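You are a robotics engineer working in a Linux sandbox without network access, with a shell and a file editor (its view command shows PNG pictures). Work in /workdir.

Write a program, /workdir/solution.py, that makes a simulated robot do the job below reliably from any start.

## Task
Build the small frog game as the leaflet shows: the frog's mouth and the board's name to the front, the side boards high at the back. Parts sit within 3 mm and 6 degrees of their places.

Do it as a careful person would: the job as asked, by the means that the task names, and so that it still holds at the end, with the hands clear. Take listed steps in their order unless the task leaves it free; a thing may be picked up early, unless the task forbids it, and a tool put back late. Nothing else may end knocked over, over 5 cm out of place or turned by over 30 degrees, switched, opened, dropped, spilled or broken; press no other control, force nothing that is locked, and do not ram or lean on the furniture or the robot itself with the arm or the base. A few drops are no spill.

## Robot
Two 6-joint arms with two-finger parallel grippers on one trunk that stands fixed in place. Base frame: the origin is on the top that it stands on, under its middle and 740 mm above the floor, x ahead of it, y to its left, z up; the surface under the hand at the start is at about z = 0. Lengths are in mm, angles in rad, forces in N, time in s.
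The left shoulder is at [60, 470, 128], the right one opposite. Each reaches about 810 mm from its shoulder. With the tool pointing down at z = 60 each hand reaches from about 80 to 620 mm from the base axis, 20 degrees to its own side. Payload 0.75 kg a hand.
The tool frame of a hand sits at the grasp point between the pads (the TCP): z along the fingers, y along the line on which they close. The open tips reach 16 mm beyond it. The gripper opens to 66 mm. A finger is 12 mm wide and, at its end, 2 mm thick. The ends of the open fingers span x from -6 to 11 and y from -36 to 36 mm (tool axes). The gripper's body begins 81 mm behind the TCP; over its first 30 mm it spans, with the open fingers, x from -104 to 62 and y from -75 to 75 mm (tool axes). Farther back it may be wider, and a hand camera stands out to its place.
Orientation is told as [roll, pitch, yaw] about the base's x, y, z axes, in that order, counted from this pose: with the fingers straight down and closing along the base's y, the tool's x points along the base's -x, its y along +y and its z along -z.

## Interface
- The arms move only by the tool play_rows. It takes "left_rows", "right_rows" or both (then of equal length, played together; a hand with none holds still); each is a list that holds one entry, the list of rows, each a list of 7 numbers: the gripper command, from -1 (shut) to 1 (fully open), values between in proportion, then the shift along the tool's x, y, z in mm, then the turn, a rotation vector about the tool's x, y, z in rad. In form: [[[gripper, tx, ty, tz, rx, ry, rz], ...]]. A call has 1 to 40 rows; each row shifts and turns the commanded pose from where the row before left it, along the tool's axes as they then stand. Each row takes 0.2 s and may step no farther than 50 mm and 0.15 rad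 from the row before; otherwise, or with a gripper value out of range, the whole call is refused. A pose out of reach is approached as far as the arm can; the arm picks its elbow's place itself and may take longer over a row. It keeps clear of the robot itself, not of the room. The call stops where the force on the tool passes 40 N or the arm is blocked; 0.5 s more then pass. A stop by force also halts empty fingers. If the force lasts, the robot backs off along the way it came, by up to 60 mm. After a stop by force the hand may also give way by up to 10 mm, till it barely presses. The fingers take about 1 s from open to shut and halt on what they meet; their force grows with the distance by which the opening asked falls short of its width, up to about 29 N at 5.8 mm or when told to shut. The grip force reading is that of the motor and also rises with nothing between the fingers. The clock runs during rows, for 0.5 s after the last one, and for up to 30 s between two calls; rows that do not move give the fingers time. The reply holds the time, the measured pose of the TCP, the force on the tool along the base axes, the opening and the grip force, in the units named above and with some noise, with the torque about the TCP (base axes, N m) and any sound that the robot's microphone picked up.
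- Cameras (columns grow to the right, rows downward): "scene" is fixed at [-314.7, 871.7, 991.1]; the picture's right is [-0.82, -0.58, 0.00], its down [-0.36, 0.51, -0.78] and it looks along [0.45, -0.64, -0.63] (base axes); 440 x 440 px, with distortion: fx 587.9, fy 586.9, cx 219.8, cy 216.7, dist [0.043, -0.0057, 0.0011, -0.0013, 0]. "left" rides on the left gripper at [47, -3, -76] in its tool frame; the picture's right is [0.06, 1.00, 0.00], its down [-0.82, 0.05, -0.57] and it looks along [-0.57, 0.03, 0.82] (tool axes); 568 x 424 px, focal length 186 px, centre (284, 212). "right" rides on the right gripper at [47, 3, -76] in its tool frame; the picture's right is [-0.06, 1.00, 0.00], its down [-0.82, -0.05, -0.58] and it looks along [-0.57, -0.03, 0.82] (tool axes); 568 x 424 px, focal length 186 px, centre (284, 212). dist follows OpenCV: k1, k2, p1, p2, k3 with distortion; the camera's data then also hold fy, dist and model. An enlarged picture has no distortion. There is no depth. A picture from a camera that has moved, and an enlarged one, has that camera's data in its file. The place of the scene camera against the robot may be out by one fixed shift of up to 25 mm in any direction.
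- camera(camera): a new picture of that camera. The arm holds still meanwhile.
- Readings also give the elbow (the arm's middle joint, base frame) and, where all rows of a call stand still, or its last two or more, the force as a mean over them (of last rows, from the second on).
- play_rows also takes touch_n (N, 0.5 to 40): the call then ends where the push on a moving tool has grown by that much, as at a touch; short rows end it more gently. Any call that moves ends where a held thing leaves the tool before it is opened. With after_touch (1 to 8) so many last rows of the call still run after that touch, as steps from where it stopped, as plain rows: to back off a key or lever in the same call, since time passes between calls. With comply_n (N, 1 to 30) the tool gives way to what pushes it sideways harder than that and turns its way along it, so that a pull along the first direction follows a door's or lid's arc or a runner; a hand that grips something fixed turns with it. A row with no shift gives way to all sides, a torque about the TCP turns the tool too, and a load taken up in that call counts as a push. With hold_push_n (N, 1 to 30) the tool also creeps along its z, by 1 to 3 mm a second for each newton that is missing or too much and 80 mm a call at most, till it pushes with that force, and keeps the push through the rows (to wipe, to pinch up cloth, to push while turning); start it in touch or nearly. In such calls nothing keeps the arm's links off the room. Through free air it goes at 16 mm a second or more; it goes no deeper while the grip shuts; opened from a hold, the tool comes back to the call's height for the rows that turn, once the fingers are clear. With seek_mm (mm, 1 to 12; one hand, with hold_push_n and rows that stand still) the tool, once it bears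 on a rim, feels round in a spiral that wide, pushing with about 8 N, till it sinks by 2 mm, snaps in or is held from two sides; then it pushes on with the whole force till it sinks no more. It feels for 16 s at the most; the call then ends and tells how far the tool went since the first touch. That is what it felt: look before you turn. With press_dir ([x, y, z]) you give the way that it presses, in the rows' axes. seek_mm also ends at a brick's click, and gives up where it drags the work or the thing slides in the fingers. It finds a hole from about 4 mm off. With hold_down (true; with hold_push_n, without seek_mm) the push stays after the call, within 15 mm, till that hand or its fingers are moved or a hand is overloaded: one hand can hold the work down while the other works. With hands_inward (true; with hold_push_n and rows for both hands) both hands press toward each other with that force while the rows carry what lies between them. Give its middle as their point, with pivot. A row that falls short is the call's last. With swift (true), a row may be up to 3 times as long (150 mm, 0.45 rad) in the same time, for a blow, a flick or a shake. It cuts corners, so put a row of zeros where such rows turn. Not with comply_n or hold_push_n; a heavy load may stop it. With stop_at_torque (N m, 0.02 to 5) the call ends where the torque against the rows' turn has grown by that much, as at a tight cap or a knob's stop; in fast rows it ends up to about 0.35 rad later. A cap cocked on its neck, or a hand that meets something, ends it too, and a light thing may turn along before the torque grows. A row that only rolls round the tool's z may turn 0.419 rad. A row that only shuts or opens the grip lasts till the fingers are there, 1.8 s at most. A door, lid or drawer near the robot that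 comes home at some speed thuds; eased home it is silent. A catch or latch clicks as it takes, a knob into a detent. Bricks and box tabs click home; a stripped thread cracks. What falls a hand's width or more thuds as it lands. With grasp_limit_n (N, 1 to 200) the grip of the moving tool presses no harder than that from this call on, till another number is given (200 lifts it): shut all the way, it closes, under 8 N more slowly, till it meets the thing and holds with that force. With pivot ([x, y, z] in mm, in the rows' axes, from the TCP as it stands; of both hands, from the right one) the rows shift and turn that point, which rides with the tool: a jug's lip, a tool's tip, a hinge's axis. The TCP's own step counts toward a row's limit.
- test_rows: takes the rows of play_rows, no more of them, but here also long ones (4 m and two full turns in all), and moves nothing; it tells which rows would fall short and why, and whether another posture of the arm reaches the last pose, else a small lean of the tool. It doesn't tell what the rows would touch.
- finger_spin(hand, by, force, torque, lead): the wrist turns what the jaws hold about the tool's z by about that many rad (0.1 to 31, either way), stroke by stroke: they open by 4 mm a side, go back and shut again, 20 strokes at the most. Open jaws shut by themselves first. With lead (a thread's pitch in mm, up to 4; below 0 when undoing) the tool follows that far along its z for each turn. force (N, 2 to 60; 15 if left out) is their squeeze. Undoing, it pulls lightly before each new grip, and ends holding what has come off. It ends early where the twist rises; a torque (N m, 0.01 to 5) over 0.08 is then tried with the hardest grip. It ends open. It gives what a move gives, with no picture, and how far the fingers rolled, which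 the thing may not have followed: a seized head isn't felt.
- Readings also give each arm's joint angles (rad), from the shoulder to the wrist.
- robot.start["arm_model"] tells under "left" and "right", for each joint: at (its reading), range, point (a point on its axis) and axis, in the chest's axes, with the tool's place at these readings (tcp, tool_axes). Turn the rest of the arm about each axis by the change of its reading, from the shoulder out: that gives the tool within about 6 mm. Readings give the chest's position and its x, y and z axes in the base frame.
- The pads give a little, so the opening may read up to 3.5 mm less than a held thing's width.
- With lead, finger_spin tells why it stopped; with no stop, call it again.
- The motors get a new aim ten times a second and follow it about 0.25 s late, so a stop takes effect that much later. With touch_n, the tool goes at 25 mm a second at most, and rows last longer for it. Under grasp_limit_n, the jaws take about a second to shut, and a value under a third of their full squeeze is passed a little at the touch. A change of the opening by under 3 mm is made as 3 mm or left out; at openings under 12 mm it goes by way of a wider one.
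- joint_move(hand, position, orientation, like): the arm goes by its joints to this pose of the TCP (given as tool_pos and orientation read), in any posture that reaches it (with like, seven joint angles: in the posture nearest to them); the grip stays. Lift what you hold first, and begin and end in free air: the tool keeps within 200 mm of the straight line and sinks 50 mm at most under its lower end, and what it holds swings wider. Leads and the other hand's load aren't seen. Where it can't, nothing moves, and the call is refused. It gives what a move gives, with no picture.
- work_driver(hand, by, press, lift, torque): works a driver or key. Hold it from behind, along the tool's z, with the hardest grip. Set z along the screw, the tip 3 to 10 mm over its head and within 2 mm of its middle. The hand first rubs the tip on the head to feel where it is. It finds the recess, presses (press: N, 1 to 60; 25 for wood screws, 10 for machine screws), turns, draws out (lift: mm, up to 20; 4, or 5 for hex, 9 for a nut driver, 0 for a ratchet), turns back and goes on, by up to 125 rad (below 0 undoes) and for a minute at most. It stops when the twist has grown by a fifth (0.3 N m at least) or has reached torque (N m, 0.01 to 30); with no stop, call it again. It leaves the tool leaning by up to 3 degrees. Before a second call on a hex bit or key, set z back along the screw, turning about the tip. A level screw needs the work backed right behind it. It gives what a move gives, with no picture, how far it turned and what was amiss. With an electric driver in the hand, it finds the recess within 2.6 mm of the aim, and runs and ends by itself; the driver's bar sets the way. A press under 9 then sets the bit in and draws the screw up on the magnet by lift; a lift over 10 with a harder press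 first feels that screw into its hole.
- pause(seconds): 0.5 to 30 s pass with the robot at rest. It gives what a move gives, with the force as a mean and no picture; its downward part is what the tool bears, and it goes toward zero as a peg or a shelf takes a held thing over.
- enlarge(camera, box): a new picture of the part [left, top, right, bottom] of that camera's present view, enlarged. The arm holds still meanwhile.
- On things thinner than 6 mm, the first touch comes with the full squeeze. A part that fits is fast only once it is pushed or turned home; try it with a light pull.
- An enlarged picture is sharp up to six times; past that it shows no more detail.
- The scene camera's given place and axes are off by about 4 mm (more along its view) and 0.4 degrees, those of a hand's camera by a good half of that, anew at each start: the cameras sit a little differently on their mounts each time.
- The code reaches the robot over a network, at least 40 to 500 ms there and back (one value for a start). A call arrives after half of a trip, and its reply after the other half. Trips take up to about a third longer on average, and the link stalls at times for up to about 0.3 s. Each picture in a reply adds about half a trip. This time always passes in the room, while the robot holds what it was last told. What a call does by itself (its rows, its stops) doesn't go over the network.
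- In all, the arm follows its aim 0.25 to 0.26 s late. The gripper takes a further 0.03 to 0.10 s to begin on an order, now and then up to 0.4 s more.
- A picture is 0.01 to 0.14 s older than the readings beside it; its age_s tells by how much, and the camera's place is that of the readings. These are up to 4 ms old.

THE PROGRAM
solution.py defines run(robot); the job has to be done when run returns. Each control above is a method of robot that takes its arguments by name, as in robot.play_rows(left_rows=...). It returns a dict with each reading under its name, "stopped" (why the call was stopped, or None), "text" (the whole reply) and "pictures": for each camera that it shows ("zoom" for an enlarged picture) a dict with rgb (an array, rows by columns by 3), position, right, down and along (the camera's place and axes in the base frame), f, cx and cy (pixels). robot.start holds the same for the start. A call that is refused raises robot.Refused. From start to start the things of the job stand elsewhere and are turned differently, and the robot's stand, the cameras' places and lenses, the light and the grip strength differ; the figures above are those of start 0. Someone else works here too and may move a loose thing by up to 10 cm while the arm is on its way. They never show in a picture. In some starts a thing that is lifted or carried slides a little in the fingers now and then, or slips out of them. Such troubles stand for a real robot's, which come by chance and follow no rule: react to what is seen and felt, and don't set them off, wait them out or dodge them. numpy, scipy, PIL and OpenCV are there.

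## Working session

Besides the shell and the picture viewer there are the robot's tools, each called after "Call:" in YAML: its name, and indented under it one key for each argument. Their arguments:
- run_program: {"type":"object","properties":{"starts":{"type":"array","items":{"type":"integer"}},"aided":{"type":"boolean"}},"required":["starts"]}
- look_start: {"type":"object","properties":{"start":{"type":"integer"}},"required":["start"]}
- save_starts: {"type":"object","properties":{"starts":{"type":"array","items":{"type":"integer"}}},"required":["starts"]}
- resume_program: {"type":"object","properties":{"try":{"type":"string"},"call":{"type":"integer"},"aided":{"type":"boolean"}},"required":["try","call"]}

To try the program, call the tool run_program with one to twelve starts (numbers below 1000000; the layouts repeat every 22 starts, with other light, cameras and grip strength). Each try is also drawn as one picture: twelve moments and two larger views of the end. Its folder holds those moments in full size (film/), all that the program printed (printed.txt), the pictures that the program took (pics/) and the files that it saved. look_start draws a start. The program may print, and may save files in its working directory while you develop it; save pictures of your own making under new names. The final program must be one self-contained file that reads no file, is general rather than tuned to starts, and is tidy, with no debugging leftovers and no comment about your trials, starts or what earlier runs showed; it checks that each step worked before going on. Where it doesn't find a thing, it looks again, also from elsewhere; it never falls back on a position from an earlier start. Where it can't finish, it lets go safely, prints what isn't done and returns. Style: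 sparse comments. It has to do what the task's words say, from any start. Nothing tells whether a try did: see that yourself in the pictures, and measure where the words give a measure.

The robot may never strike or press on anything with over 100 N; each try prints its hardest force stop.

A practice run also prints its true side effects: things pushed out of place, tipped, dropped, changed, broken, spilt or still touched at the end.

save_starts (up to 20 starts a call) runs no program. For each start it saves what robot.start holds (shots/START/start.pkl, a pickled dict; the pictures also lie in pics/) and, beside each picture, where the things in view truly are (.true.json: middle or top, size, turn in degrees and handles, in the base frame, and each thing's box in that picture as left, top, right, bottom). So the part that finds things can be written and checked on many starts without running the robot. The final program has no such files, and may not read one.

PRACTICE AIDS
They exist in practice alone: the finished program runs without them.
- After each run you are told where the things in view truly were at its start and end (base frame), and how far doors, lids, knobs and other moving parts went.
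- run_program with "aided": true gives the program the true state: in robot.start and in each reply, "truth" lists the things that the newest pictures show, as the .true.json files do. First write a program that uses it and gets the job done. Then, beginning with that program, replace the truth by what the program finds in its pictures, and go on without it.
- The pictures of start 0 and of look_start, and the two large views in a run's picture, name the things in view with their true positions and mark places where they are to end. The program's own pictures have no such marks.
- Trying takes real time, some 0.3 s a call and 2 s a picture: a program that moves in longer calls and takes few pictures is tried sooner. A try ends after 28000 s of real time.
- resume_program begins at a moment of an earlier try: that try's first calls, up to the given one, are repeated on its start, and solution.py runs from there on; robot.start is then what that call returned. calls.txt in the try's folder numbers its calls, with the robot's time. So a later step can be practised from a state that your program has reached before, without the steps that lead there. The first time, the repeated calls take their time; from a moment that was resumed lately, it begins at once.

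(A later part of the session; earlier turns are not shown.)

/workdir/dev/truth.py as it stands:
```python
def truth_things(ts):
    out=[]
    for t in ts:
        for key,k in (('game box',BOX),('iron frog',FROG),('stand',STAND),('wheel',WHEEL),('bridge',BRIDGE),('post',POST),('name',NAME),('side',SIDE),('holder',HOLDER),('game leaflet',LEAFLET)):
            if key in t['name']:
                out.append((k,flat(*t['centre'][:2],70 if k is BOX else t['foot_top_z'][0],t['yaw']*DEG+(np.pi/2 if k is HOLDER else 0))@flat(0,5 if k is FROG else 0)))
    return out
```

```bash
cd /workdir; ls; ls src dev; wc -l src/*.py; cat dev/build.sh; cat dev/x_wake.py
```

```text
dev
pics
runs
shots
solution.py
src
start0
dev:
_state.py
aid.py
base0.py
build.sh
check.py
dbg1.py
dbg2.py
dry.py
ex1.py
hook.py
kin0.py
lib.py
models.py
resume.py
seg.sh
sheet.py
sub.py
t_box.py
truth.pkl
truth.py
x_board.py
x_box.py
x_col.py
x_col2.py
x_creep.py
x_disc.py
x_fric.py
x_hyst.py
x_insert.py
x_near.py
x_scan.py
x_seam.py
x_short.py
x_sq.py
x_survey.py
x_wake.py

src:
a_geometry.py
b_shapes.py
c_models.py
d_vision.py
e_arm.py
f_plan.py
g_sight.py
h_survey.py
i_work.py
   92 src/a_geometry.py
  107 src/b_shapes.py
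  183 src/c_models.py
  228 src/d_vision.py
  303 src/e_arm.py
  321 src/f_plan.py
  187 src/g_sight.py
  206 src/h_survey.py
  353 src/i_work.py
 1980 total
#!/bin/bash
# usage: build.sh final | dev | aided
cd /workdir
python - "$@" <<'P'
import sys,glob
mode=sys.argv[1]
s='\n'.join(open(f).read() for f in sorted(glob.glob('src/*.py')))
if mode!='final': s+='\n'+open('dev/truth.py').read()+open('dev/hook.py').read()
if mode=='aided': s+=open('dev/aid.py').read()
for extra in sys.argv[2:]: s+=open(extra).read()
open('solution.py','w').write(s); compile(s,'solution.py','exec'); print(mode,s.count('\n'),'lines')
P

def main(W):
    for arm in W.arms:
        before = arm.read
        r = arm.robot.robot
        arm.wake()
        print(arm.side, 'after wake off', f6(difference(arm.command, arm.read)))
    W.survey()
    for a in W.arms: print(a.side, np.round(a.friction.state.T * 1e3, 1).tolist())
```

```bash
cd /workdir; cat src/a_geometry.py src/b_shapes.py src/c_models.py
```

```text
"""Builds the small frog game with two arms, guided by the hand cameras."""
import functools
import itertools
import re

import cv2
import numpy as np
from scipy.sparse.csgraph import dijkstra
from scipy.spatial import ConvexHull
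from scipy.spatial.transform import Rotation

DEG = np.pi / 180
EX, EY, EZ = np.eye(3)
DOWN = np.diag([-1.0, 1.0, -1.0])


# ---------------------------------------------------------------- geometry

def turn(vector):
    return cv2.Rodrigues(np.array(vector, float))[0]


def turn_vector(R):
    return Rotation.from_matrix(R[:3, :3]).as_rotvec()


def pose(R=None, p=(0, 0, 0)):
    T = np.eye(4)
    if R is not None:
        T[:3, :3] = R
    T[:3, 3] = p
    return T


def flat(x, y, z=0.0, yaw=0.0):
    return pose(turn(EZ * yaw), (x, y, z))


def inverse(T):
    return pose(T[:3, :3].T, -T[:3, :3].T @ T[:3, 3])


def apply(T, points):
    return np.asarray(points, float) @ T[:3, :3].T + T[:3, 3]


def shifted(T, offset):
    return pose(T[:3, :3], T[:3, 3] + offset)


def backed(T, distance):
    return shifted(T, -distance * T[:3, 2])


def step(v):
    return pose(turn(v[3:]), v[:3])


def difference(A, B):
    D = inverse(A) @ B
    return np.concatenate([D[:3, 3], turn_vector(D)])


def near(A, B, distance, angle):
    return np.linalg.norm(A[:3, 3] - B[:3, 3]) < distance and np.sum(A[:3, :3] * B[:3, :3]) > 1 + 2 * np.cos(angle)


def pivoted(T, R, point):
    return pose(R, point - R @ point) @ T


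def adjoint(T):
    """Carries a small step in the frame T over to the frame that T is given in."""
    R = T[:3, :3]
    return np.block([[R, np.cross(T[:3, 3], R.T).T], [np.zeros((3, 3)), R]])


def spread(*sigma):
    return np.diag(np.square(sigma))


def unit(v):
    return v / np.maximum(np.linalg.norm(v, axis=-1, keepdims=True), 1e-9)


def yaw_of(T):
    return np.arctan2(T[1, 0] - T[0, 1], T[0, 0] + T[1, 1])


def lean_of(T):
    return np.arccos(np.clip(T[2, 2], -1, 1))


# ------------------------------------------------------------------ shapes

class Shape:
    """A body made of convex solids, with sample points on its edges and on the rims of its holes.
    A pale one shows only by its outline, and is lighter and less green than what is round it."""

    def __init__(self, solids, holes=(), spacing=2.0, pale=False):
        self.solids, self.pale = [np.array(s, float) for s in solids], pale
        self.corners = np.vstack(self.solids)
        hulls = [ConvexHull(s) for s in self.solids]
        planes = [np.unique(np.round(h.equations, 5), axis=0) for h in hulls]
        self.planes = np.vstack(planes)
        self.first = np.cumsum([0] + [len(p) for p in planes[:-1]])
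        rows = []
        for hull in hulls:
            for i, neighbours in enumerate(hull.neighbors):
                for k, j in enumerate(neighbours):
                    n1, n2 = hull.equations[[i, j], :3]
                    if i < j and n1 @ n2 < 0.9999:
                        a, b = hull.points[np.delete(hull.simplices[i], k)]
                        rows += self._along(a, b, n1, n2, spacing)
        rows = np.array(rows)
        P, n1, n2 = rows[:, :3], rows[:, 6:9], rows[:, 9:12]
        rows = list(rows[(self.distance(P + 0.3 * n1 - 0.05 * n2) > 0) & (self.distance(P + 0.3 * n2 - 0.05 * n1) > 0)])
        count = len(rows)
        for x, y, z, r, depth in holes:
            rim = ring(x, y, z, r, 24)
            for a, b in zip(rim, np.roll(rim, -1, axis=0)):
                wall = unit([x, y, z] - (a + b) / 2)
                rows += self._along(a, b, wall, EZ, spacing / 2)
                rows += self._along(a - depth * EZ, b - depth * EZ, wall, -EZ, spacing / 2, depth, 2 * r)
        rows = np.array(rows)
        self.P, self.tangent, self.n1, self.n2 = (rows[:, k:k + 3] for k in (0, 3, 6, 9))
        self.depth, self.bore = rows[:, 12], rows[:, 13]
        self.sharp = (np.arange(len(rows)) < count) & (np.sum(self.n1 * self.n2, axis=1) < 0.75) & (not pale)
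        self.middle = (self.corners.min(0) + self.corners.max(0)) / 2
        self.radius = np.linalg.norm(self.corners - self.middle, axis=1).max()
        self.skin = np.vstack([self.corners, self.P])

    @staticmethod
    def _along(a, b, n1, n2, spacing, depth=0, bore=1):
        n = max(1, round(np.linalg.norm((b - a) / spacing)))
        return [[*(a + (b - a) * (i + 0.5) / n), *unit(b - a), *n1, *n2, depth, bore] for i in range(n)]

    def distance(self, points):
        """A lower bound of the points' distance; negative inside."""
        d = points @ self.planes[:, :3].T + self.planes[:, 3]
        return np.maximum.reduceat(d, self.first, axis=1).min(axis=1)

    def hides(self, points, eye, margin=-0.15):
        start = (points @ self.planes[:, :3].T + self.planes[:, 3] - margin).astype(np.float32)
        rate = (self.planes[:, :3] @ eye + self.planes[:, 3] - margin).astype(np.float32) - start
        t = -start / np.where(np.abs(rate) < 1e-6, 1e-6, rate)
        enter = np.maximum.reduceat(np.where(rate <= -1e-6, t, 0), self.first, axis=1)
        leave = np.minimum.reduceat(np.where(rate > -1e-6, t, 1), self.first, axis=1)
        return (np.maximum(enter, 0) < np.minimum(leave, 1)).any(axis=1)


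class Room:
    """The table and a set of obstacles, each a shape with its pose."""

    def __init__(self, items):
        self.items = [(shape, inverse(T), apply(T, shape.skin)) for shape, T in items]
        self.low = np.array([skin.min(0) for _, _, skin in self.items])
        self.high = np.array([skin.max(0) for _, _, skin in self.items])

    def distance(self, points):
        return np.min([shape.distance(apply(into, points)) for shape, into, _ in self.items], axis=0)

    def clearance(self, shape, T, least=30.0, table=True):
        points, back = apply(T, shape.skin), inverse(T)
        low, high = points.min(0), points.max(0)
        least = min(least, low[2]) if table else least
        near = max(least, 0)
        for i in np.flatnonzero(((self.low < high + near) & (self.high > low - near)).all(axis=1)):
            other, into, skin = self.items[i]
            least = min(least, other.distance(apply(into, points)).min(), shape.distance(apply(back, skin)).min())
        return least


def block(xs, ys, zs):
    return np.array(list(itertools.product(xs, ys, zs)), float)


def ring(x, y, z, r, n=16):
    a = np.arange(n) * 2 * np.pi / n
    return np.stack([x + r * np.cos(a), y + r * np.sin(a), np.full(n, z)], axis=1)


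def drum(x, y, zs, r, n=8):
    return np.vstack([ring(x, y, z, r, n) for z in zs])


def slab(outline, half):
    """An outline in x and z, drawn out along y."""
    return np.array([(x, y, z) for x, z in outline for y in (-half, half)], float)


def egg(centre, radii, pitch=0.0):
    ball = np.vstack([ring(0, 0, np.sin(a), np.cos(a), 16) for a in np.linspace(-1.2, 1.2, 7)] + [EZ, -EZ])
    return apply(pose(turn(EX * pitch), centre), ball * radii)


def around(solids, count):
    return [apply(flat(0, 0, 0, 2 * np.pi * k / count), s) for k in range(count) for s in solids]


# ------------------------------------------------------------------- parts
# Each part's origin is the middle of its underside; the box's is the middle of its top, its front toward -y.

BOX_TOP, POST_FOOT = 70.0, 21.0
HOLES = [(s * 92, y) for s in (1, -1) for y in (75, 15, -60)] + [(0, 80), (0, -65)]
CORNERS = [(sx * 143, sy * 118) for sy in (1, -1) for sx in (1, -1)]
PINS = [(s * x, y) for s in (1, -1) for x, y in ((31, 12), (39, -65), (66, -60), (118, -60))]
FINGER_MIDDLE = 2.5
# A tint weighs a pixel's lightness, redness and yellowness; the two figures are where it begins and is full.
GREEN, RED = ((0, -1, 0), 0.13, 0.3), ((0, 1, 0), 0.28, 0.48)
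YELLOW, BLACK = ((0, 0.5, 1), 0.15, 0.4), ((-1, 0, -1), 0.3, 0.7)


class Grasp:
    """The tool's pose T in a part's frame, the part's width there and the opening to come with."""

    def __init__(self, T, width, opening, cost=0.0, firm=True):
        self.T, self.width, self.opening, self.cost, self.firm = T, width, opening, cost, firm


def pinch(place, width, opening, cost=0.0, tip=0.0, firm=True, tilts=(0, 15, -15, 28, -28, 40, -40)):
    """The grasps that close along the y of place, with the point of the pads that is tip mm past the TCP on it.
    One that isn't firm will only do for moving a part to where it can be taken better."""
    return [Grasp(place @ flat(0, 0, 0, flip) @ pose(turn(EY * tilt * DEG) @ DOWN) @ flat(-FINGER_MIDDLE, 0, -tip),
                  width, opening, cost + (tilt / 30) ** 2, firm) for flip in (0, np.pi) for tilt in tilts]


class Kind:
    """shape is fitted to pictures, bulk is kept clear of; depth is how far above its seat the part engages,
    play marks the shifts and turns that its seat leaves free, and twists are the grasps to set it straight with.
    sides are the directions in which it may come to lie, and handles the places and widths to take it by then."""

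    def __init__(self, name, shape, bulk=None, tint=None, turns=1, depth=0.0, holds=(), play=(0,) * 6, twists=(),
                 sides=(), handles=()):
        self.name, self.shape, self.tint, self.turns, self.depth, self.play = name, shape, tint, turns, depth, np.array(play)
        self.rests, self.handles = [np.eye(4)] + [self.laid(unit(np.array(side))) for side in sides], handles
        self.bulk = Shape(shape.solids if bulk is None else bulk, spacing=9)
        self.ends = np.array([(x, 0, 0) for x in (shape.corners[:, 0].min(), shape.corners[:, 0].max())])
        palm = Room([(PALM, np.eye(4))])
        self.grasps = [g for hold in holds for g in hold if palm.clearance(self.bulk, inverse(g.T), table=False) > 6]
        self.twists = twists or self.grasps

    def laid(self, direction, short=0.0):
        """Its pose on the floor when tipped till this direction points down, or till it's that short of it."""
        axis = unit(np.cross(direction, -EZ) + 1e-6 * EX)
        T = pivoted(np.eye(4), turn(axis * max(np.arccos(-direction[2]) - short, 0)), self.shape.middle)
        return shifted(T, -apply(T, self.shape.corners)[:, 2].min() * EZ)

    def rescues(self, T):
        """The grasps for a part that lies at T; they cost by how far they leave it from upright."""
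        floor, grasps = apply(T, self.shape.corners)[:, 2].min(), []
        for place, width in self.handles:
            middle, line = (T @ place)[:3, 3], (T @ place)[:3, 1]
            x = unit(np.cross(line, EZ))
            level = pose(np.column_stack([x, line, np.cross(x, line)]), middle)
            for g in pinch(level, width, min(width + 22, 66), tip=8, tilts=(0, 20, -20, 36, -36, 44, -44, 50, -50)):
                gripper = hand(g.opening)
                lift = max(floor + 3.5 - apply(g.T, gripper.corners)[:, 2].min(), 0)
                tool = inverse(T) @ shifted(g.T, lift * EZ)
                if abs(line[2]) < 0.5 and lift < 8 and Room([(gripper, tool)]).clearance(self.shape, np.eye(4), 1, False) > 0:
                    grasps.append(Grasp(tool, width, g.opening, 20 * lean_of(self.laid(tool[:3, 2], SET_TILT)), False))
        return grasps


SET_TILT = 42 * DEG
PALM_SOLIDS = [block((-34, 34), (-75, 75), (-77, -112)), block((-34, 34), (-34, 34), (-112, -230)),
               block((-114, -34), (-28, 28), (-96, -146)), block((34, 64), (-12, 12), (-80, -95))]
PALM = Shape(PALM_SOLIDS, spacing=14)
LINK = Shape([block((-32, 32), (-32, 32), (-25, 310))], spacing=25)
FOOT = Shape([drum(0, 0, (0, 22), 102), drum(0, 0, (22, 80), 70), drum(0, 0, (80, 175), 55)], spacing=20)
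KEEP_OUT = Shape([drum(0, 0, (0, 84), 114, 24)], spacing=12)
POLE = Shape([drum(0, 0, (0, 38), 52), drum(0, 0, (38, 80), 37),
              np.vstack([ring(0, 0, 70, 21, 8), ring(-175, 0, 570, 21, 8)])], spacing=20)
BEYOND = Shape([block((150, 1200), (580, 1200), (0, 900))], spacing=2000)


@functools.cache
def hand(width, camera=True):
    finger = np.vstack([block((-4, 10), (0, 2.5), (16,)), block((-29, 27), (2, 25), (-60, -77))])
    knuckle = np.vstack([block((0, 22), (2, 20), (-40,)), block((0, 33), (2, 25), (-52, -70))])
    return Shape([(s + (0, width / 2, 0)) * (1, side, 1) for s in (finger, knuckle) for side in (1, -1)]
                 + PALM_SOLIDS[:3 + camera], spacing=12)


def make_box():
    tenon = np.vstack([block((-4.8, 4.8), (-4.8, 4.8), (0, 16)), block((-3.8, 3.8), (-3.8, 3.8), (18,))])
    tenons = [tenon + (x, y, 0) for x, y in CORNERS]
    top = Shape([block((-160.1, 160.1), (-135.1, 135.1), (-10, 0))] + tenons,
                [(x, y, 0, 16.7, 10) for x, y in HOLES], spacing=5, pale=True)
    pins = [drum(x, y, (0, 8), 3, 4) for x, y in PINS]
    return Kind("box", top, [block((-160, 160), (-135, 135), (-BOX_TOP, 0))] + tenons + pins)


def make_frog():
    plate = block((-39, 39), (-24, 24), (0, 5.8))
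    tongue = drum(0, 0, (34, 34.2), 1, 20) * (15.5, 13.9, 1) + (0, -16.8, 0)
    solids = [plate, egg((0, 2, 23.7), (20.1, 25.2, 17.2), -0.49), tongue,
              egg((0, -17.9, 30), (18.4, 16, 5)), egg((0, -8.8, 47), (19.1, 18.8, 6.4), -0.73)]
    for s in (1, -1):
        solids += [egg((s * 11, -6.8, 55.1), (5, 5, 5)), egg((s * 18.1, 10.8, 14.6), (6.5, 13.9, 10.3), -0.32)]
    body = np.vstack([block((-24, 24), (-22, 26), (6, 24)), block((-19, 19), (-34,), (30,)),
                      block((-17, 17), (-25, 0), (61,))])
    return Kind("frog", Shape(solids, [(s * 31, 0, 5.8, 3.6, 5.8) for s in (1, -1)]), [plate, body], GREEN,
                depth=11.5, holds=[pinch(flat(0, -11, 17, np.pi / 2), 38, 66, tip=12)],
                sides=[(0, 77, 64), (0, -95, -31), (91, 0, 42), (-91, 0, 42), (46, -83, 31), (-46, -83, 31)],
                handles=[(flat(0, -6, 28, np.pi / 2), 38), (flat(31, 0, 3), 48), (flat(-31, 0, 3), 48)])


def make_stand():
    plate = block((-46, 46), (-23, 23), (0, 5.8))
    upright = [block((25.1, 30.9), (-10.9, 10.9), (5, 29.4))]
    for s in (1, -1):
        upright.append(np.vstack([block((25.1, 30.9), (s * 3.75, s * 10.9), (29.4, 38.2)),
                                  block((25.1, 30.9), (s * 7, s * 10.9), (42.7,))]))
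    holes = [(0, 0, 5.8, 17.1, 5.8), (39, 0, 5.8, 3.6, 5.8), (-39, 0, 5.8, 3.6, 5.8)]
    holds = [pinch(flat(x, 0, z, np.pi / 2), 6, 30, cost) for x in (28, -28) for z, cost in ((28, 0), (36, 2))]
    holds += [pinch(flat(x, 0, 24), 22, 46, 4, tip=9, firm=False) for x in (28, -28)]
    return Kind("mill stand", Shape([plate] + around(upright, 2), holes),
                [plate] + around([block((25, 31), (-11, 11), (5, 43))], 2), BLACK, turns=2, depth=11.5, holds=holds,
                sides=[(0, 95, 31), (93, 0, 38), (0, 0, 1)],
                handles=[(flat(x, 0, 24, np.pi / 2), 6) for x in (28, -28)] + [(flat(x, 0, 3), 46) for x in (0, 30, -30)])


def make_wheel():
    axle = drum(0, 0, (-35.7, 35.7), 2.9, 14)[:, [2, 0, 1]] + (0, 0, 15)
    paddles = block((-22.9, 22.9), (-19.9, 19.9), (-1.1, 1.1))
    shape = Shape([axle] + [apply(pose(turn(EX * s * np.pi / 4), (0, 0, 15)), paddles) for s in (1, -1)])
    holds = [pinch(flat(0, 0, 22), 30, 52)]
    holds += [pinch(pose(turn(EX * a), (0, 0, 15)) @ flat(0, 0, 13), 2.2, 22, 4, tip=9, firm=False) for a in (0.785, -0.785)]
    return Kind("paddle wheel", shape, [block((-23, 23), (-15, 15), (0, 30)), block((-36, 36), (-3, 3), (12, 18))],
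                YELLOW, turns=2, depth=25, holds=holds, play=(1, 0, 0, 1, 0, 0), twists=pinch(flat(0, 0, 11), 30, 42))


def make_bridge():
    rim = ring(0, 0, 0, 1, 24)[[0, *range(13), 12], :2]
    arch = [slab(np.vstack([20.5 * b, *(r * (b + side) / 2 for r in (17.7, 20.5) for side in (a, c))]) + (0, 18), 9)
            for a, b, c in zip(rim, rim[1:], rim[2:])]
    leg = [block((17.6, 20.5), (-9, 9), (0, 18)), block((17.6, 33), (-9, 9), (0, 5.8))]
    shape = Shape(arch + around(leg, 2), [(s * 26, 0, 5.8, 3.6, 5.8) for s in (1, -1)])
    hoop = slab([(s * x, z) for s in (1, -1) for x, z in ((20.5, 0), (20.5, 27), (9, 38.5))], 9)
    holds = [pinch(flat(0, 0, 28), 18, 42), pinch(flat(0, 0, 36), 18, 42, 2),
             pinch(flat(0, 0, 18, np.pi / 2), 41, 56, 4, tip=11, firm=False)]
    holds += [pinch(flat(x, 0, 23), 18, 32, 4, tip=9, firm=False) for x in (18, -18)]
    return Kind("bridge", shape, [block((-33, 33), (-9, 9), (0, 6)), hoop], BLACK, turns=2, depth=11.5, holds=holds,
                sides=[(0, 1, 0), (83, 0, 56)],
                handles=[(flat(0, 0, 19, np.pi / 2), 41)] + [(flat(x, 0, 19, a), width) for x in (19, -19)
                                                             for a, width in ((0, 18), (np.pi / 2, 3))])


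def make_post():
    pillar = np.vstack([block((3.7, 13), (3.7, 13), (20, 66)), block((5.7, 13), (5.7, 13), (70,))])
    core = np.vstack([block((-8, 8), (-8, 8), (20, 66)), block((-6, 6), (-6, 6), (70,))])
    foot = [block((5.5, 8), (-8, 8), (0, 20)), block((5.5, 13), (3.7, 13), (0, 20)), block((3.7, 13), (5.5, 13), (0, 20))]
    holds = [pinch(flat(0, 0, 0, a) @ flat(x, 0, z), 26, 50, cost) for a in (0, np.pi / 2)
             for x, z, cost in ((0, 44, 0), (0, 56, 1.5), (15, 70, 25), (-15, 70, 25))]
    return Kind("post", Shape(around([pillar, *foot], 4) + [core]), [block((-13, 13), (-13, 13), (0, 70))], YELLOW,
                turns=4, depth=18, holds=holds, play=(0, 0, 0, 0, 0, 1), sides=[(1, 0, 0), (0, 0, 1)],
                handles=[(flat(0, 0, z, a), 26) for z in (44, 20) for a in (0, np.pi / 2)])


def make_board(name, tint, top, balance, coarse=1):
    xs, zs = np.transpose(top)
    foot = [(xs[0], 0), (xs[-1], 0)]
    holds = [pinch(flat(balance + d, 0, np.interp(balance + d, xs, zs) - deep), 6, 30, (d / 45) ** 2 + cost)
             for d in (0, 30, -30, 55, -55, 80, -80) for deep, cost in ((23, 0), (12, 2))]
    return Kind(name, Shape([slab(foot + top, 2.9)], spacing=np.array([4, 4, 1.6])), [slab(foot + top[::coarse], 3)], tint,
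                depth=70, holds=holds, sides=[(0, 16, -99), (0, -16, -99), (0, 1, 0), (0, -1, 0)])


BOX, FROG, STAND, WHEEL, BRIDGE, POST = make_box(), make_frog(), make_stand(), make_wheel(), make_bridge(), make_post()
NAME = make_board("name board", GREEN, [(134 * u, 108 - 41.5 * u * u) for u in np.linspace(-1, 1, 25)], 0, coarse=4)
SIDE = make_board("side board", RED, [(-109, 35.5), (80, 67.7), (109, 67.7)], 12)
BOARDS = (NAME, SIDE)
MARKS = Shape([drum(x, y, (-1, 0), 20) for x, y in HOLES] + [drum(x, y, (0, 20), 9) for x, y in CORNERS], spacing=40)
HOLDER = Kind("board holder", Shape([block((-60, 60), (-62, 62), (0, 20))], spacing=4))
LEAFLET = Kind("leaflet", Shape([np.array([(x, y, z) for x in (-210, 210)
                                           for y, z in ((-96, 0), (38, 265), (96, 0))])], spacing=12))

# The leaflet's steps, each with its seats in the box's frame.
STEPS = [(FROG, [flat(0, 12)]), (STAND, [flat(0, -65)]), (WHEEL, [flat(0, -65, 17.3)]),
         (BRIDGE, [flat(x, -60) for x in (92, -92)]), (POST, [flat(x, y) for x, y in CORNERS]),
         (NAME, [flat(0, 118)]), (SIDE, [flat(x, 0, 0, np.pi / 2) for x in (143, -143)])]
```

```bash
cd /workdir; cat src/e_arm.py
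```

```text
# -------------------------------------------------------------------- arms

UPPER_ARM, ELBOW_BEND, FOREARM, HAND = 305.85, 0.1959, 300.0, 199.8
JOINT_LOW = np.array([-2.95, -1.7, 0.42, -2.9, 0.3, -2.95])
JOINT_HIGH = np.array([2.95, 1.17, 3.0, 2.9, 2.13, 2.95])
FULL_OPEN = 66.0


class Trouble(Exception):
    pass


class Stopped(Trouble):
    pass


class Unreachable(Trouble):
    pass


def links(shoulder, q):
    R = turn(EZ * q[0])
    upper = pose(R @ turn(EY * (q[1] + ELBOW_BEND)), shoulder)
    return upper, pose(R @ turn(EY * (q[1] + q[2])), apply(upper, EZ * UPPER_ARM))


def forward(shoulder, q):
    fore = links(shoulder, q)[1]
    R = fore[:3, :3] @ turn(EZ * q[3]) @ turn(EY * q[4]) @ turn(EZ * q[5])
    return pose(R, apply(fore, EZ * FOREARM) + R[:, 2] * HAND)


def joints(shoulder, T):
    """The joint angles for a pose of the tool; past its reach the arm is stretched."""
    w = T[:3, 3] - T[:3, 2] * HAND - shoulder
    c = min(max((w @ w - UPPER_ARM ** 2 - FOREARM ** 2) / (2 * UPPER_ARM * FOREARM), -1), 1)
    bend = np.arccos(c)
    lift = np.arctan2(np.hypot(w[0], w[1]), w[2]) - np.arctan2(FOREARM * np.sin(bend), UPPER_ARM + FOREARM * c)
    swing = np.arctan2(w[1], w[0])
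    M = (turn(EZ * swing) @ turn(EY * (lift + bend))).T @ T[:3, :3]
    return np.array([swing, lift - ELBOW_BEND, bend + ELBOW_BEND, np.arctan2(M[1, 2], M[0, 2]),
                     np.arctan2(np.hypot(M[0, 2], M[1, 2]), M[2, 2]), np.arctan2(M[2, 1], -M[2, 0])])


def shortfall(reply):
    return max(map(float, re.findall(r"short by (\d+)", reply["text"])), default=0)


def eased(n):
    t = np.arange(1, n + 1) / n
    return t if n < 4 else 0.5 * t + 0.25 * (1 - np.cos(np.pi * t))


def line(A, B, pace):
    d = difference(A, B)
    n = int(max(np.linalg.norm(d[:3]) / pace, np.linalg.norm(d[3:]) / 0.06)) + 1
    return [A @ step(d * t) for t in eased(n)]


class Friction:
    """Tracks, for each joint, how far the command must lead: a sag plus a play in the direction of travel."""

    def __init__(self):
        self.state = np.array([[0, -4, -7, 0, 0, 0], [5, 10, 6, 2, 2, 4]]).T * 1e-3
        self.cov = np.array([spread(10e-3, 0.2 * play) for play in self.state[:, 1]])
        self.noise = np.array([1.2, 1.5, 2.5, 2.5, 3.5, 2]) * 1e-3

    def lead(self, way):
        return self.state[:, 0] + self.state[:, 1] * way

    def unsettle(self, amount):
        self.cov[:, 0, 0] += amount ** 2

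    def learn(self, lead, way):
        if np.abs(lead).max() > 0.12:
            return
        for j in np.flatnonzero(way):
            h = np.array([1, way[j]])
            gain = self.cov[j] @ h / (h @ self.cov[j] @ h + self.noise[j] ** 2)
            self.state[j] += gain * (lead[j] - h @ self.state[j])
            self.cov[j] -= np.outer(gain, h @ self.cov[j])
        self.state = np.clip(self.state, (-0.08, 0), (0.08, 0.025))


class Arm:
    """An arm and its camera. Its poses are true ones: the readings, corrected by what calibration has found."""

    # Joint offsets, the camera's seat, the shoulder's seat, the bending of shoulder and elbow, and a local rest.
    UNKNOWN = np.array([0.02] * 3 + [0.04] * 3 + [1.8] * 3 + [0.004] * 3 + [2] * 3 + [0.004] * 4
                       + [0.45] * 3 + [0.002] * 3)

    def __init__(self, robot, side):
        self.robot, self.side = robot, side
        start = robot.start
        self.shoulder = np.add(start["chest position"], start["arm_model"][side]["point"][1])
        self.keep_out = Room([(KEEP_OUT, flat(*self.shoulder[:2]))])
        self.error = np.zeros(len(self.UNKNOWN))
        self.friction = Friction()
        self.opening = FULL_OPEN
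        self.take(start)
        self.first_view = View.of(start["pictures"][side])
        self.mount = inverse(self.read) @ self.first_view.T
        self.command, self.adrift = self.read, True
        self.home = pose(DOWN, (*(self.shoulder[:2] + (230, 0)), 270))

    def take(self, reply):
        R = Rotation.from_euler("xyz", reply[self.side + "_orientation"]).as_matrix() @ DOWN
        self.read = pose(R, reply[self.side + "_tool_pos"])
        self.width, self.angles = reply[self.side + "_grip_width"], list(reply[self.side + "_joint angles"])

    @property
    def q(self):
        return joints(self.shoulder, self.read)

    @property
    def T(self):
        return self.true_pose(self.q, self.error)

    def true_pose(self, q, error):
        upper, fore = np.sin(q[1] + ELBOW_BEND), np.sin(q[1] + q[2])
        bending = [0, error[17] * (upper + 0.7 * fore), error[18] * fore, 0, 0, 0]
        seat = pose(turn([error[15], error[16], 0]), self.shoulder + error[12:15])
        return seat @ forward(np.zeros(3), q + error[:6] + bending) @ step(error[19:])

    def lens(self, error=None):
        return self.mount @ step((self.error if error is None else error)[6:12])

    def solve(self, T):
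        goal = joints(self.shoulder, T)
        q = goal - self.error[:6]
        for _ in range(2):
            q = q + (goal - joints(self.shoulder, self.true_pose(q, self.error)) + np.pi) % (2 * np.pi) - np.pi
        return q

    def slack(self, T):
        """The least room to a joint's end, in rad; negative when out of reach."""
        q = joints(self.shoulder, T)
        return min((q - JOINT_LOW).min(), (JOINT_HIGH - q).min())

    def leeway(self, T, gripper):
        """The hand's distance from the zone round its foot that the robot, going by its readings, keeps it out of."""
        if self.keep_out.clearance(gripper, T, 40, table=False) == 40:
            return 40
        return self.keep_out.clearance(gripper, forward(self.shoulder, self.solve(T)), 40, table=False)

    def bodies(self, T=None, width=None):
        T = self.T if T is None else T
        upper, fore = links(self.shoulder, joints(self.shoulder, T))
        return [(hand(2 * round((self.width if width is None else width) / 2)), T), (LINK, fore), (LINK, upper)]

    def in_view(self):
        """The hand as it hides things from its own camera."""
        return hand(2 * round(self.width / 2), False), self.T, 1

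    def anchor(self):
        """Rows count from the commanded pose, which no reading tells; this makes it a known one."""
        self.adrift, T = False, shifted(self.read, 10 * EZ)
        angles = Rotation.from_matrix(T[:3, :3] @ DOWN).as_euler("xyz")
        self.take(self.robot.joint_move(hand=self.side, position=T[:3, 3].tolist(), orientation=angles.tolist(), like=self.angles))
        self.command = T

    def rows(self, commands):
        rows, last = [], self.command
        grip = float(np.clip(2 * self.opening / FULL_OPEN - 1, -1, 1))
        for T in commands:
            d = difference(last, T)
            n = int(max(np.linalg.norm(d[:3]) / 48, np.linalg.norm(d[3:]) / 0.145)) + 1
            for k in range(n):
                rows.append([grip, *map(float, turn(d[3:] * k / n).T @ d[:3] / n), *map(float, d[3:] / n)])
            last = T
        return rows

    def reaches(self, T):
        """Tells whether the robot's own rule for keeping clear of itself lets the tool go straight to T."""
        rows = self.rows([forward(self.shoulder, self.solve(T))])
        return shortfall(self.robot.test_rows(**{self.side + "_rows": [rows[:40]]})) < 3

    def play(self, commands):
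        """Tells whether the last command was in reach."""
        rows = self.rows(commands)
        for i in range(0, len(rows), 40):
            reply = self.robot.play_rows(**{self.side + "_rows": [rows[i:i + 40]]})
            self.take(reply)
            if reply["stopped"]:
                self.command, self.adrift = self.read, True
                self.friction.unsettle(0.01)
                raise Stopped(reply["stopped"])
        self.command = commands[-1]
        return shortfall(reply) < 1

    def follow(self, poses, free=True):
        """Takes the tool through these poses, one a row; free tells that it touches nothing."""
        last = start = self.q
        way, commands = np.zeros(6), []
        for T in poses:
            q = self.solve(T)
            moved = np.abs(q - last) > 0.001
            way, last = np.where(moved, np.sign(q - last), way), np.where(moved, q, last)
            commands.append(forward(self.shoulder, q + self.friction.lead(way)))
        if self.play(commands) and free:
            self.friction.unsettle(0.0012 + 0.008 * min(np.abs(last - start).max(), 1))
            self.friction.learn(joints(self.shoulder, self.command) - self.q, way)

    def line(self, T, pace=12.0, free=True):
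        self.follow(line(self.T, T, pace), free)

    def settle(self, T, tolerance, points=((0, 0, 0),), tries=5, free=True):
        """Corrects till these points of the tool's frame are that near their places; tells how near they came."""
        for left in range(tries, -1, -1):
            off = apply(T, points) - apply(self.T, points)
            miss = max(np.hypot(off[:, 0], off[:, 1]).max(), np.abs(off[:, 2]).max() / 2.5,
                       np.abs(difference(self.T, T)[3:]).max() * 50)
            if miss < tolerance or not left:
                return miss
            self.follow(line(self.T, T, 6) + [T], free)

    def relax(self):
        self.play([forward(self.shoulder, self.q + self.friction.lead(0))] * 2)

    def grip(self, opening):
        self.opening = opening
        self.play([self.command])

    def look(self, box=None):
        if box is None:
            view = View.of(self.robot.camera(camera=self.side)["pictures"][self.side])
        else:
            view = View.of(self.robot.enlarge(camera=self.side, box=[float(v) for v in box])["pictures"]["zoom"])
        self.read = view.T @ inverse(self.mount)
        view.T = self.T @ self.lens()
        return view

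    def look_at(self, points, border):
        """A picture enlarged on these points, with a border of that many mm."""
        whole = self.first_view
        P = apply(inverse(self.T @ self.lens()), points)
        depth = np.maximum(P[:, 2:], 20)
        uv = np.clip(P[:, :2] / depth * whole.f + whole.centre, 0, whole.size)
        part = np.clip(((np.ptp(uv, axis=0) + 2 * border * whole.f / depth.mean()) / whole.size).max(), 1 / 4, 1)
        corner = np.clip((uv.min(0) + uv.max(0) - whole.size * part) / 2, 0, whole.size * (1 - part))
        return self.look() if part > 0.9 else self.look([*corner, *(corner + whole.size * part)])


class Calibration:
    """A Kalman filter over the box's place and both arms' unknowns, fed with sightings of the box."""

    def __init__(self, arms):
        self.columns = {arm: 3 + i * len(Arm.UNKNOWN) + np.arange(len(Arm.UNKNOWN)) for i, arm in enumerate(arms)}
        self.place = np.zeros(3)
        self.cov = spread(1, 1, 1, *np.tile(Arm.UNKNOWN, len(arms)))

    @property
    def T(self):
        return flat(self.place[0], self.place[1], BOX_TOP, self.place[2])

    def forget(self, columns, sigma):
        self.cov[columns], self.cov[:, columns] = 0, 0
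        self.cov[np.ix_(columns, columns)] = spread(*sigma)

    def put_box(self, T):
        self.place = np.array([T[0, 3], T[1, 3], yaw_of(T)])
        self.forget([0, 1, 2], (20, 20, 0.1))

    def nudge_box(self):
        self.cov[:3, :3] += spread(0.4, 0.4, 0.002)

    def leave(self, arm):
        arm.error[-6:] = 0
        self.forget(self.columns[arm][-6:], Arm.UNKNOWN[-6:])

    def linearise(self, arm, seen):
        """The sighting's departure from what is expected, and how that hangs on the unknowns."""
        q = arm.q

        def departure(x):
            camera = arm.true_pose(q, x[3:]) @ arm.lens(x[3:])
            return difference(inverse(camera) @ flat(x[0], x[1], BOX_TOP, x[2]), seen)

        x = np.concatenate([self.place, arm.error])
        off, J = departure(x), np.zeros((6, len(self.cov)))
        for column, dx in zip([0, 1, 2, *self.columns[arm]], np.eye(len(x)) * 1e-5):
            J[:, column] = (off - departure(x + dx)) / 1e-5
        return off, J

    def doubt(self, arm):
        """The covariance of the box's pose as this arm's camera would see it."""
        _, J = self.linearise(arm, inverse(arm.T @ arm.lens()) @ self.T)
        return J @ self.cov @ J.T

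    def update(self, arm, seen, cov):
        """seen: the box in the camera's frame. Tells whether it agrees with the earlier sightings."""
        off, J = self.linearise(arm, seen)
        S = J @ self.cov @ J.T + 2 * cov + spread(0.15, 0.15, 0.15, 0.0007, 0.0007, 0.0007)
        if off @ np.linalg.solve(S, off) > 60:
            return False
        gain = self.cov @ J.T @ np.linalg.inv(S)
        change = gain @ off
        self.cov -= gain @ S @ gain.T
        self.place += change[:3]
        for each, columns in self.columns.items():
            each.error += change[columns]
        return True
```

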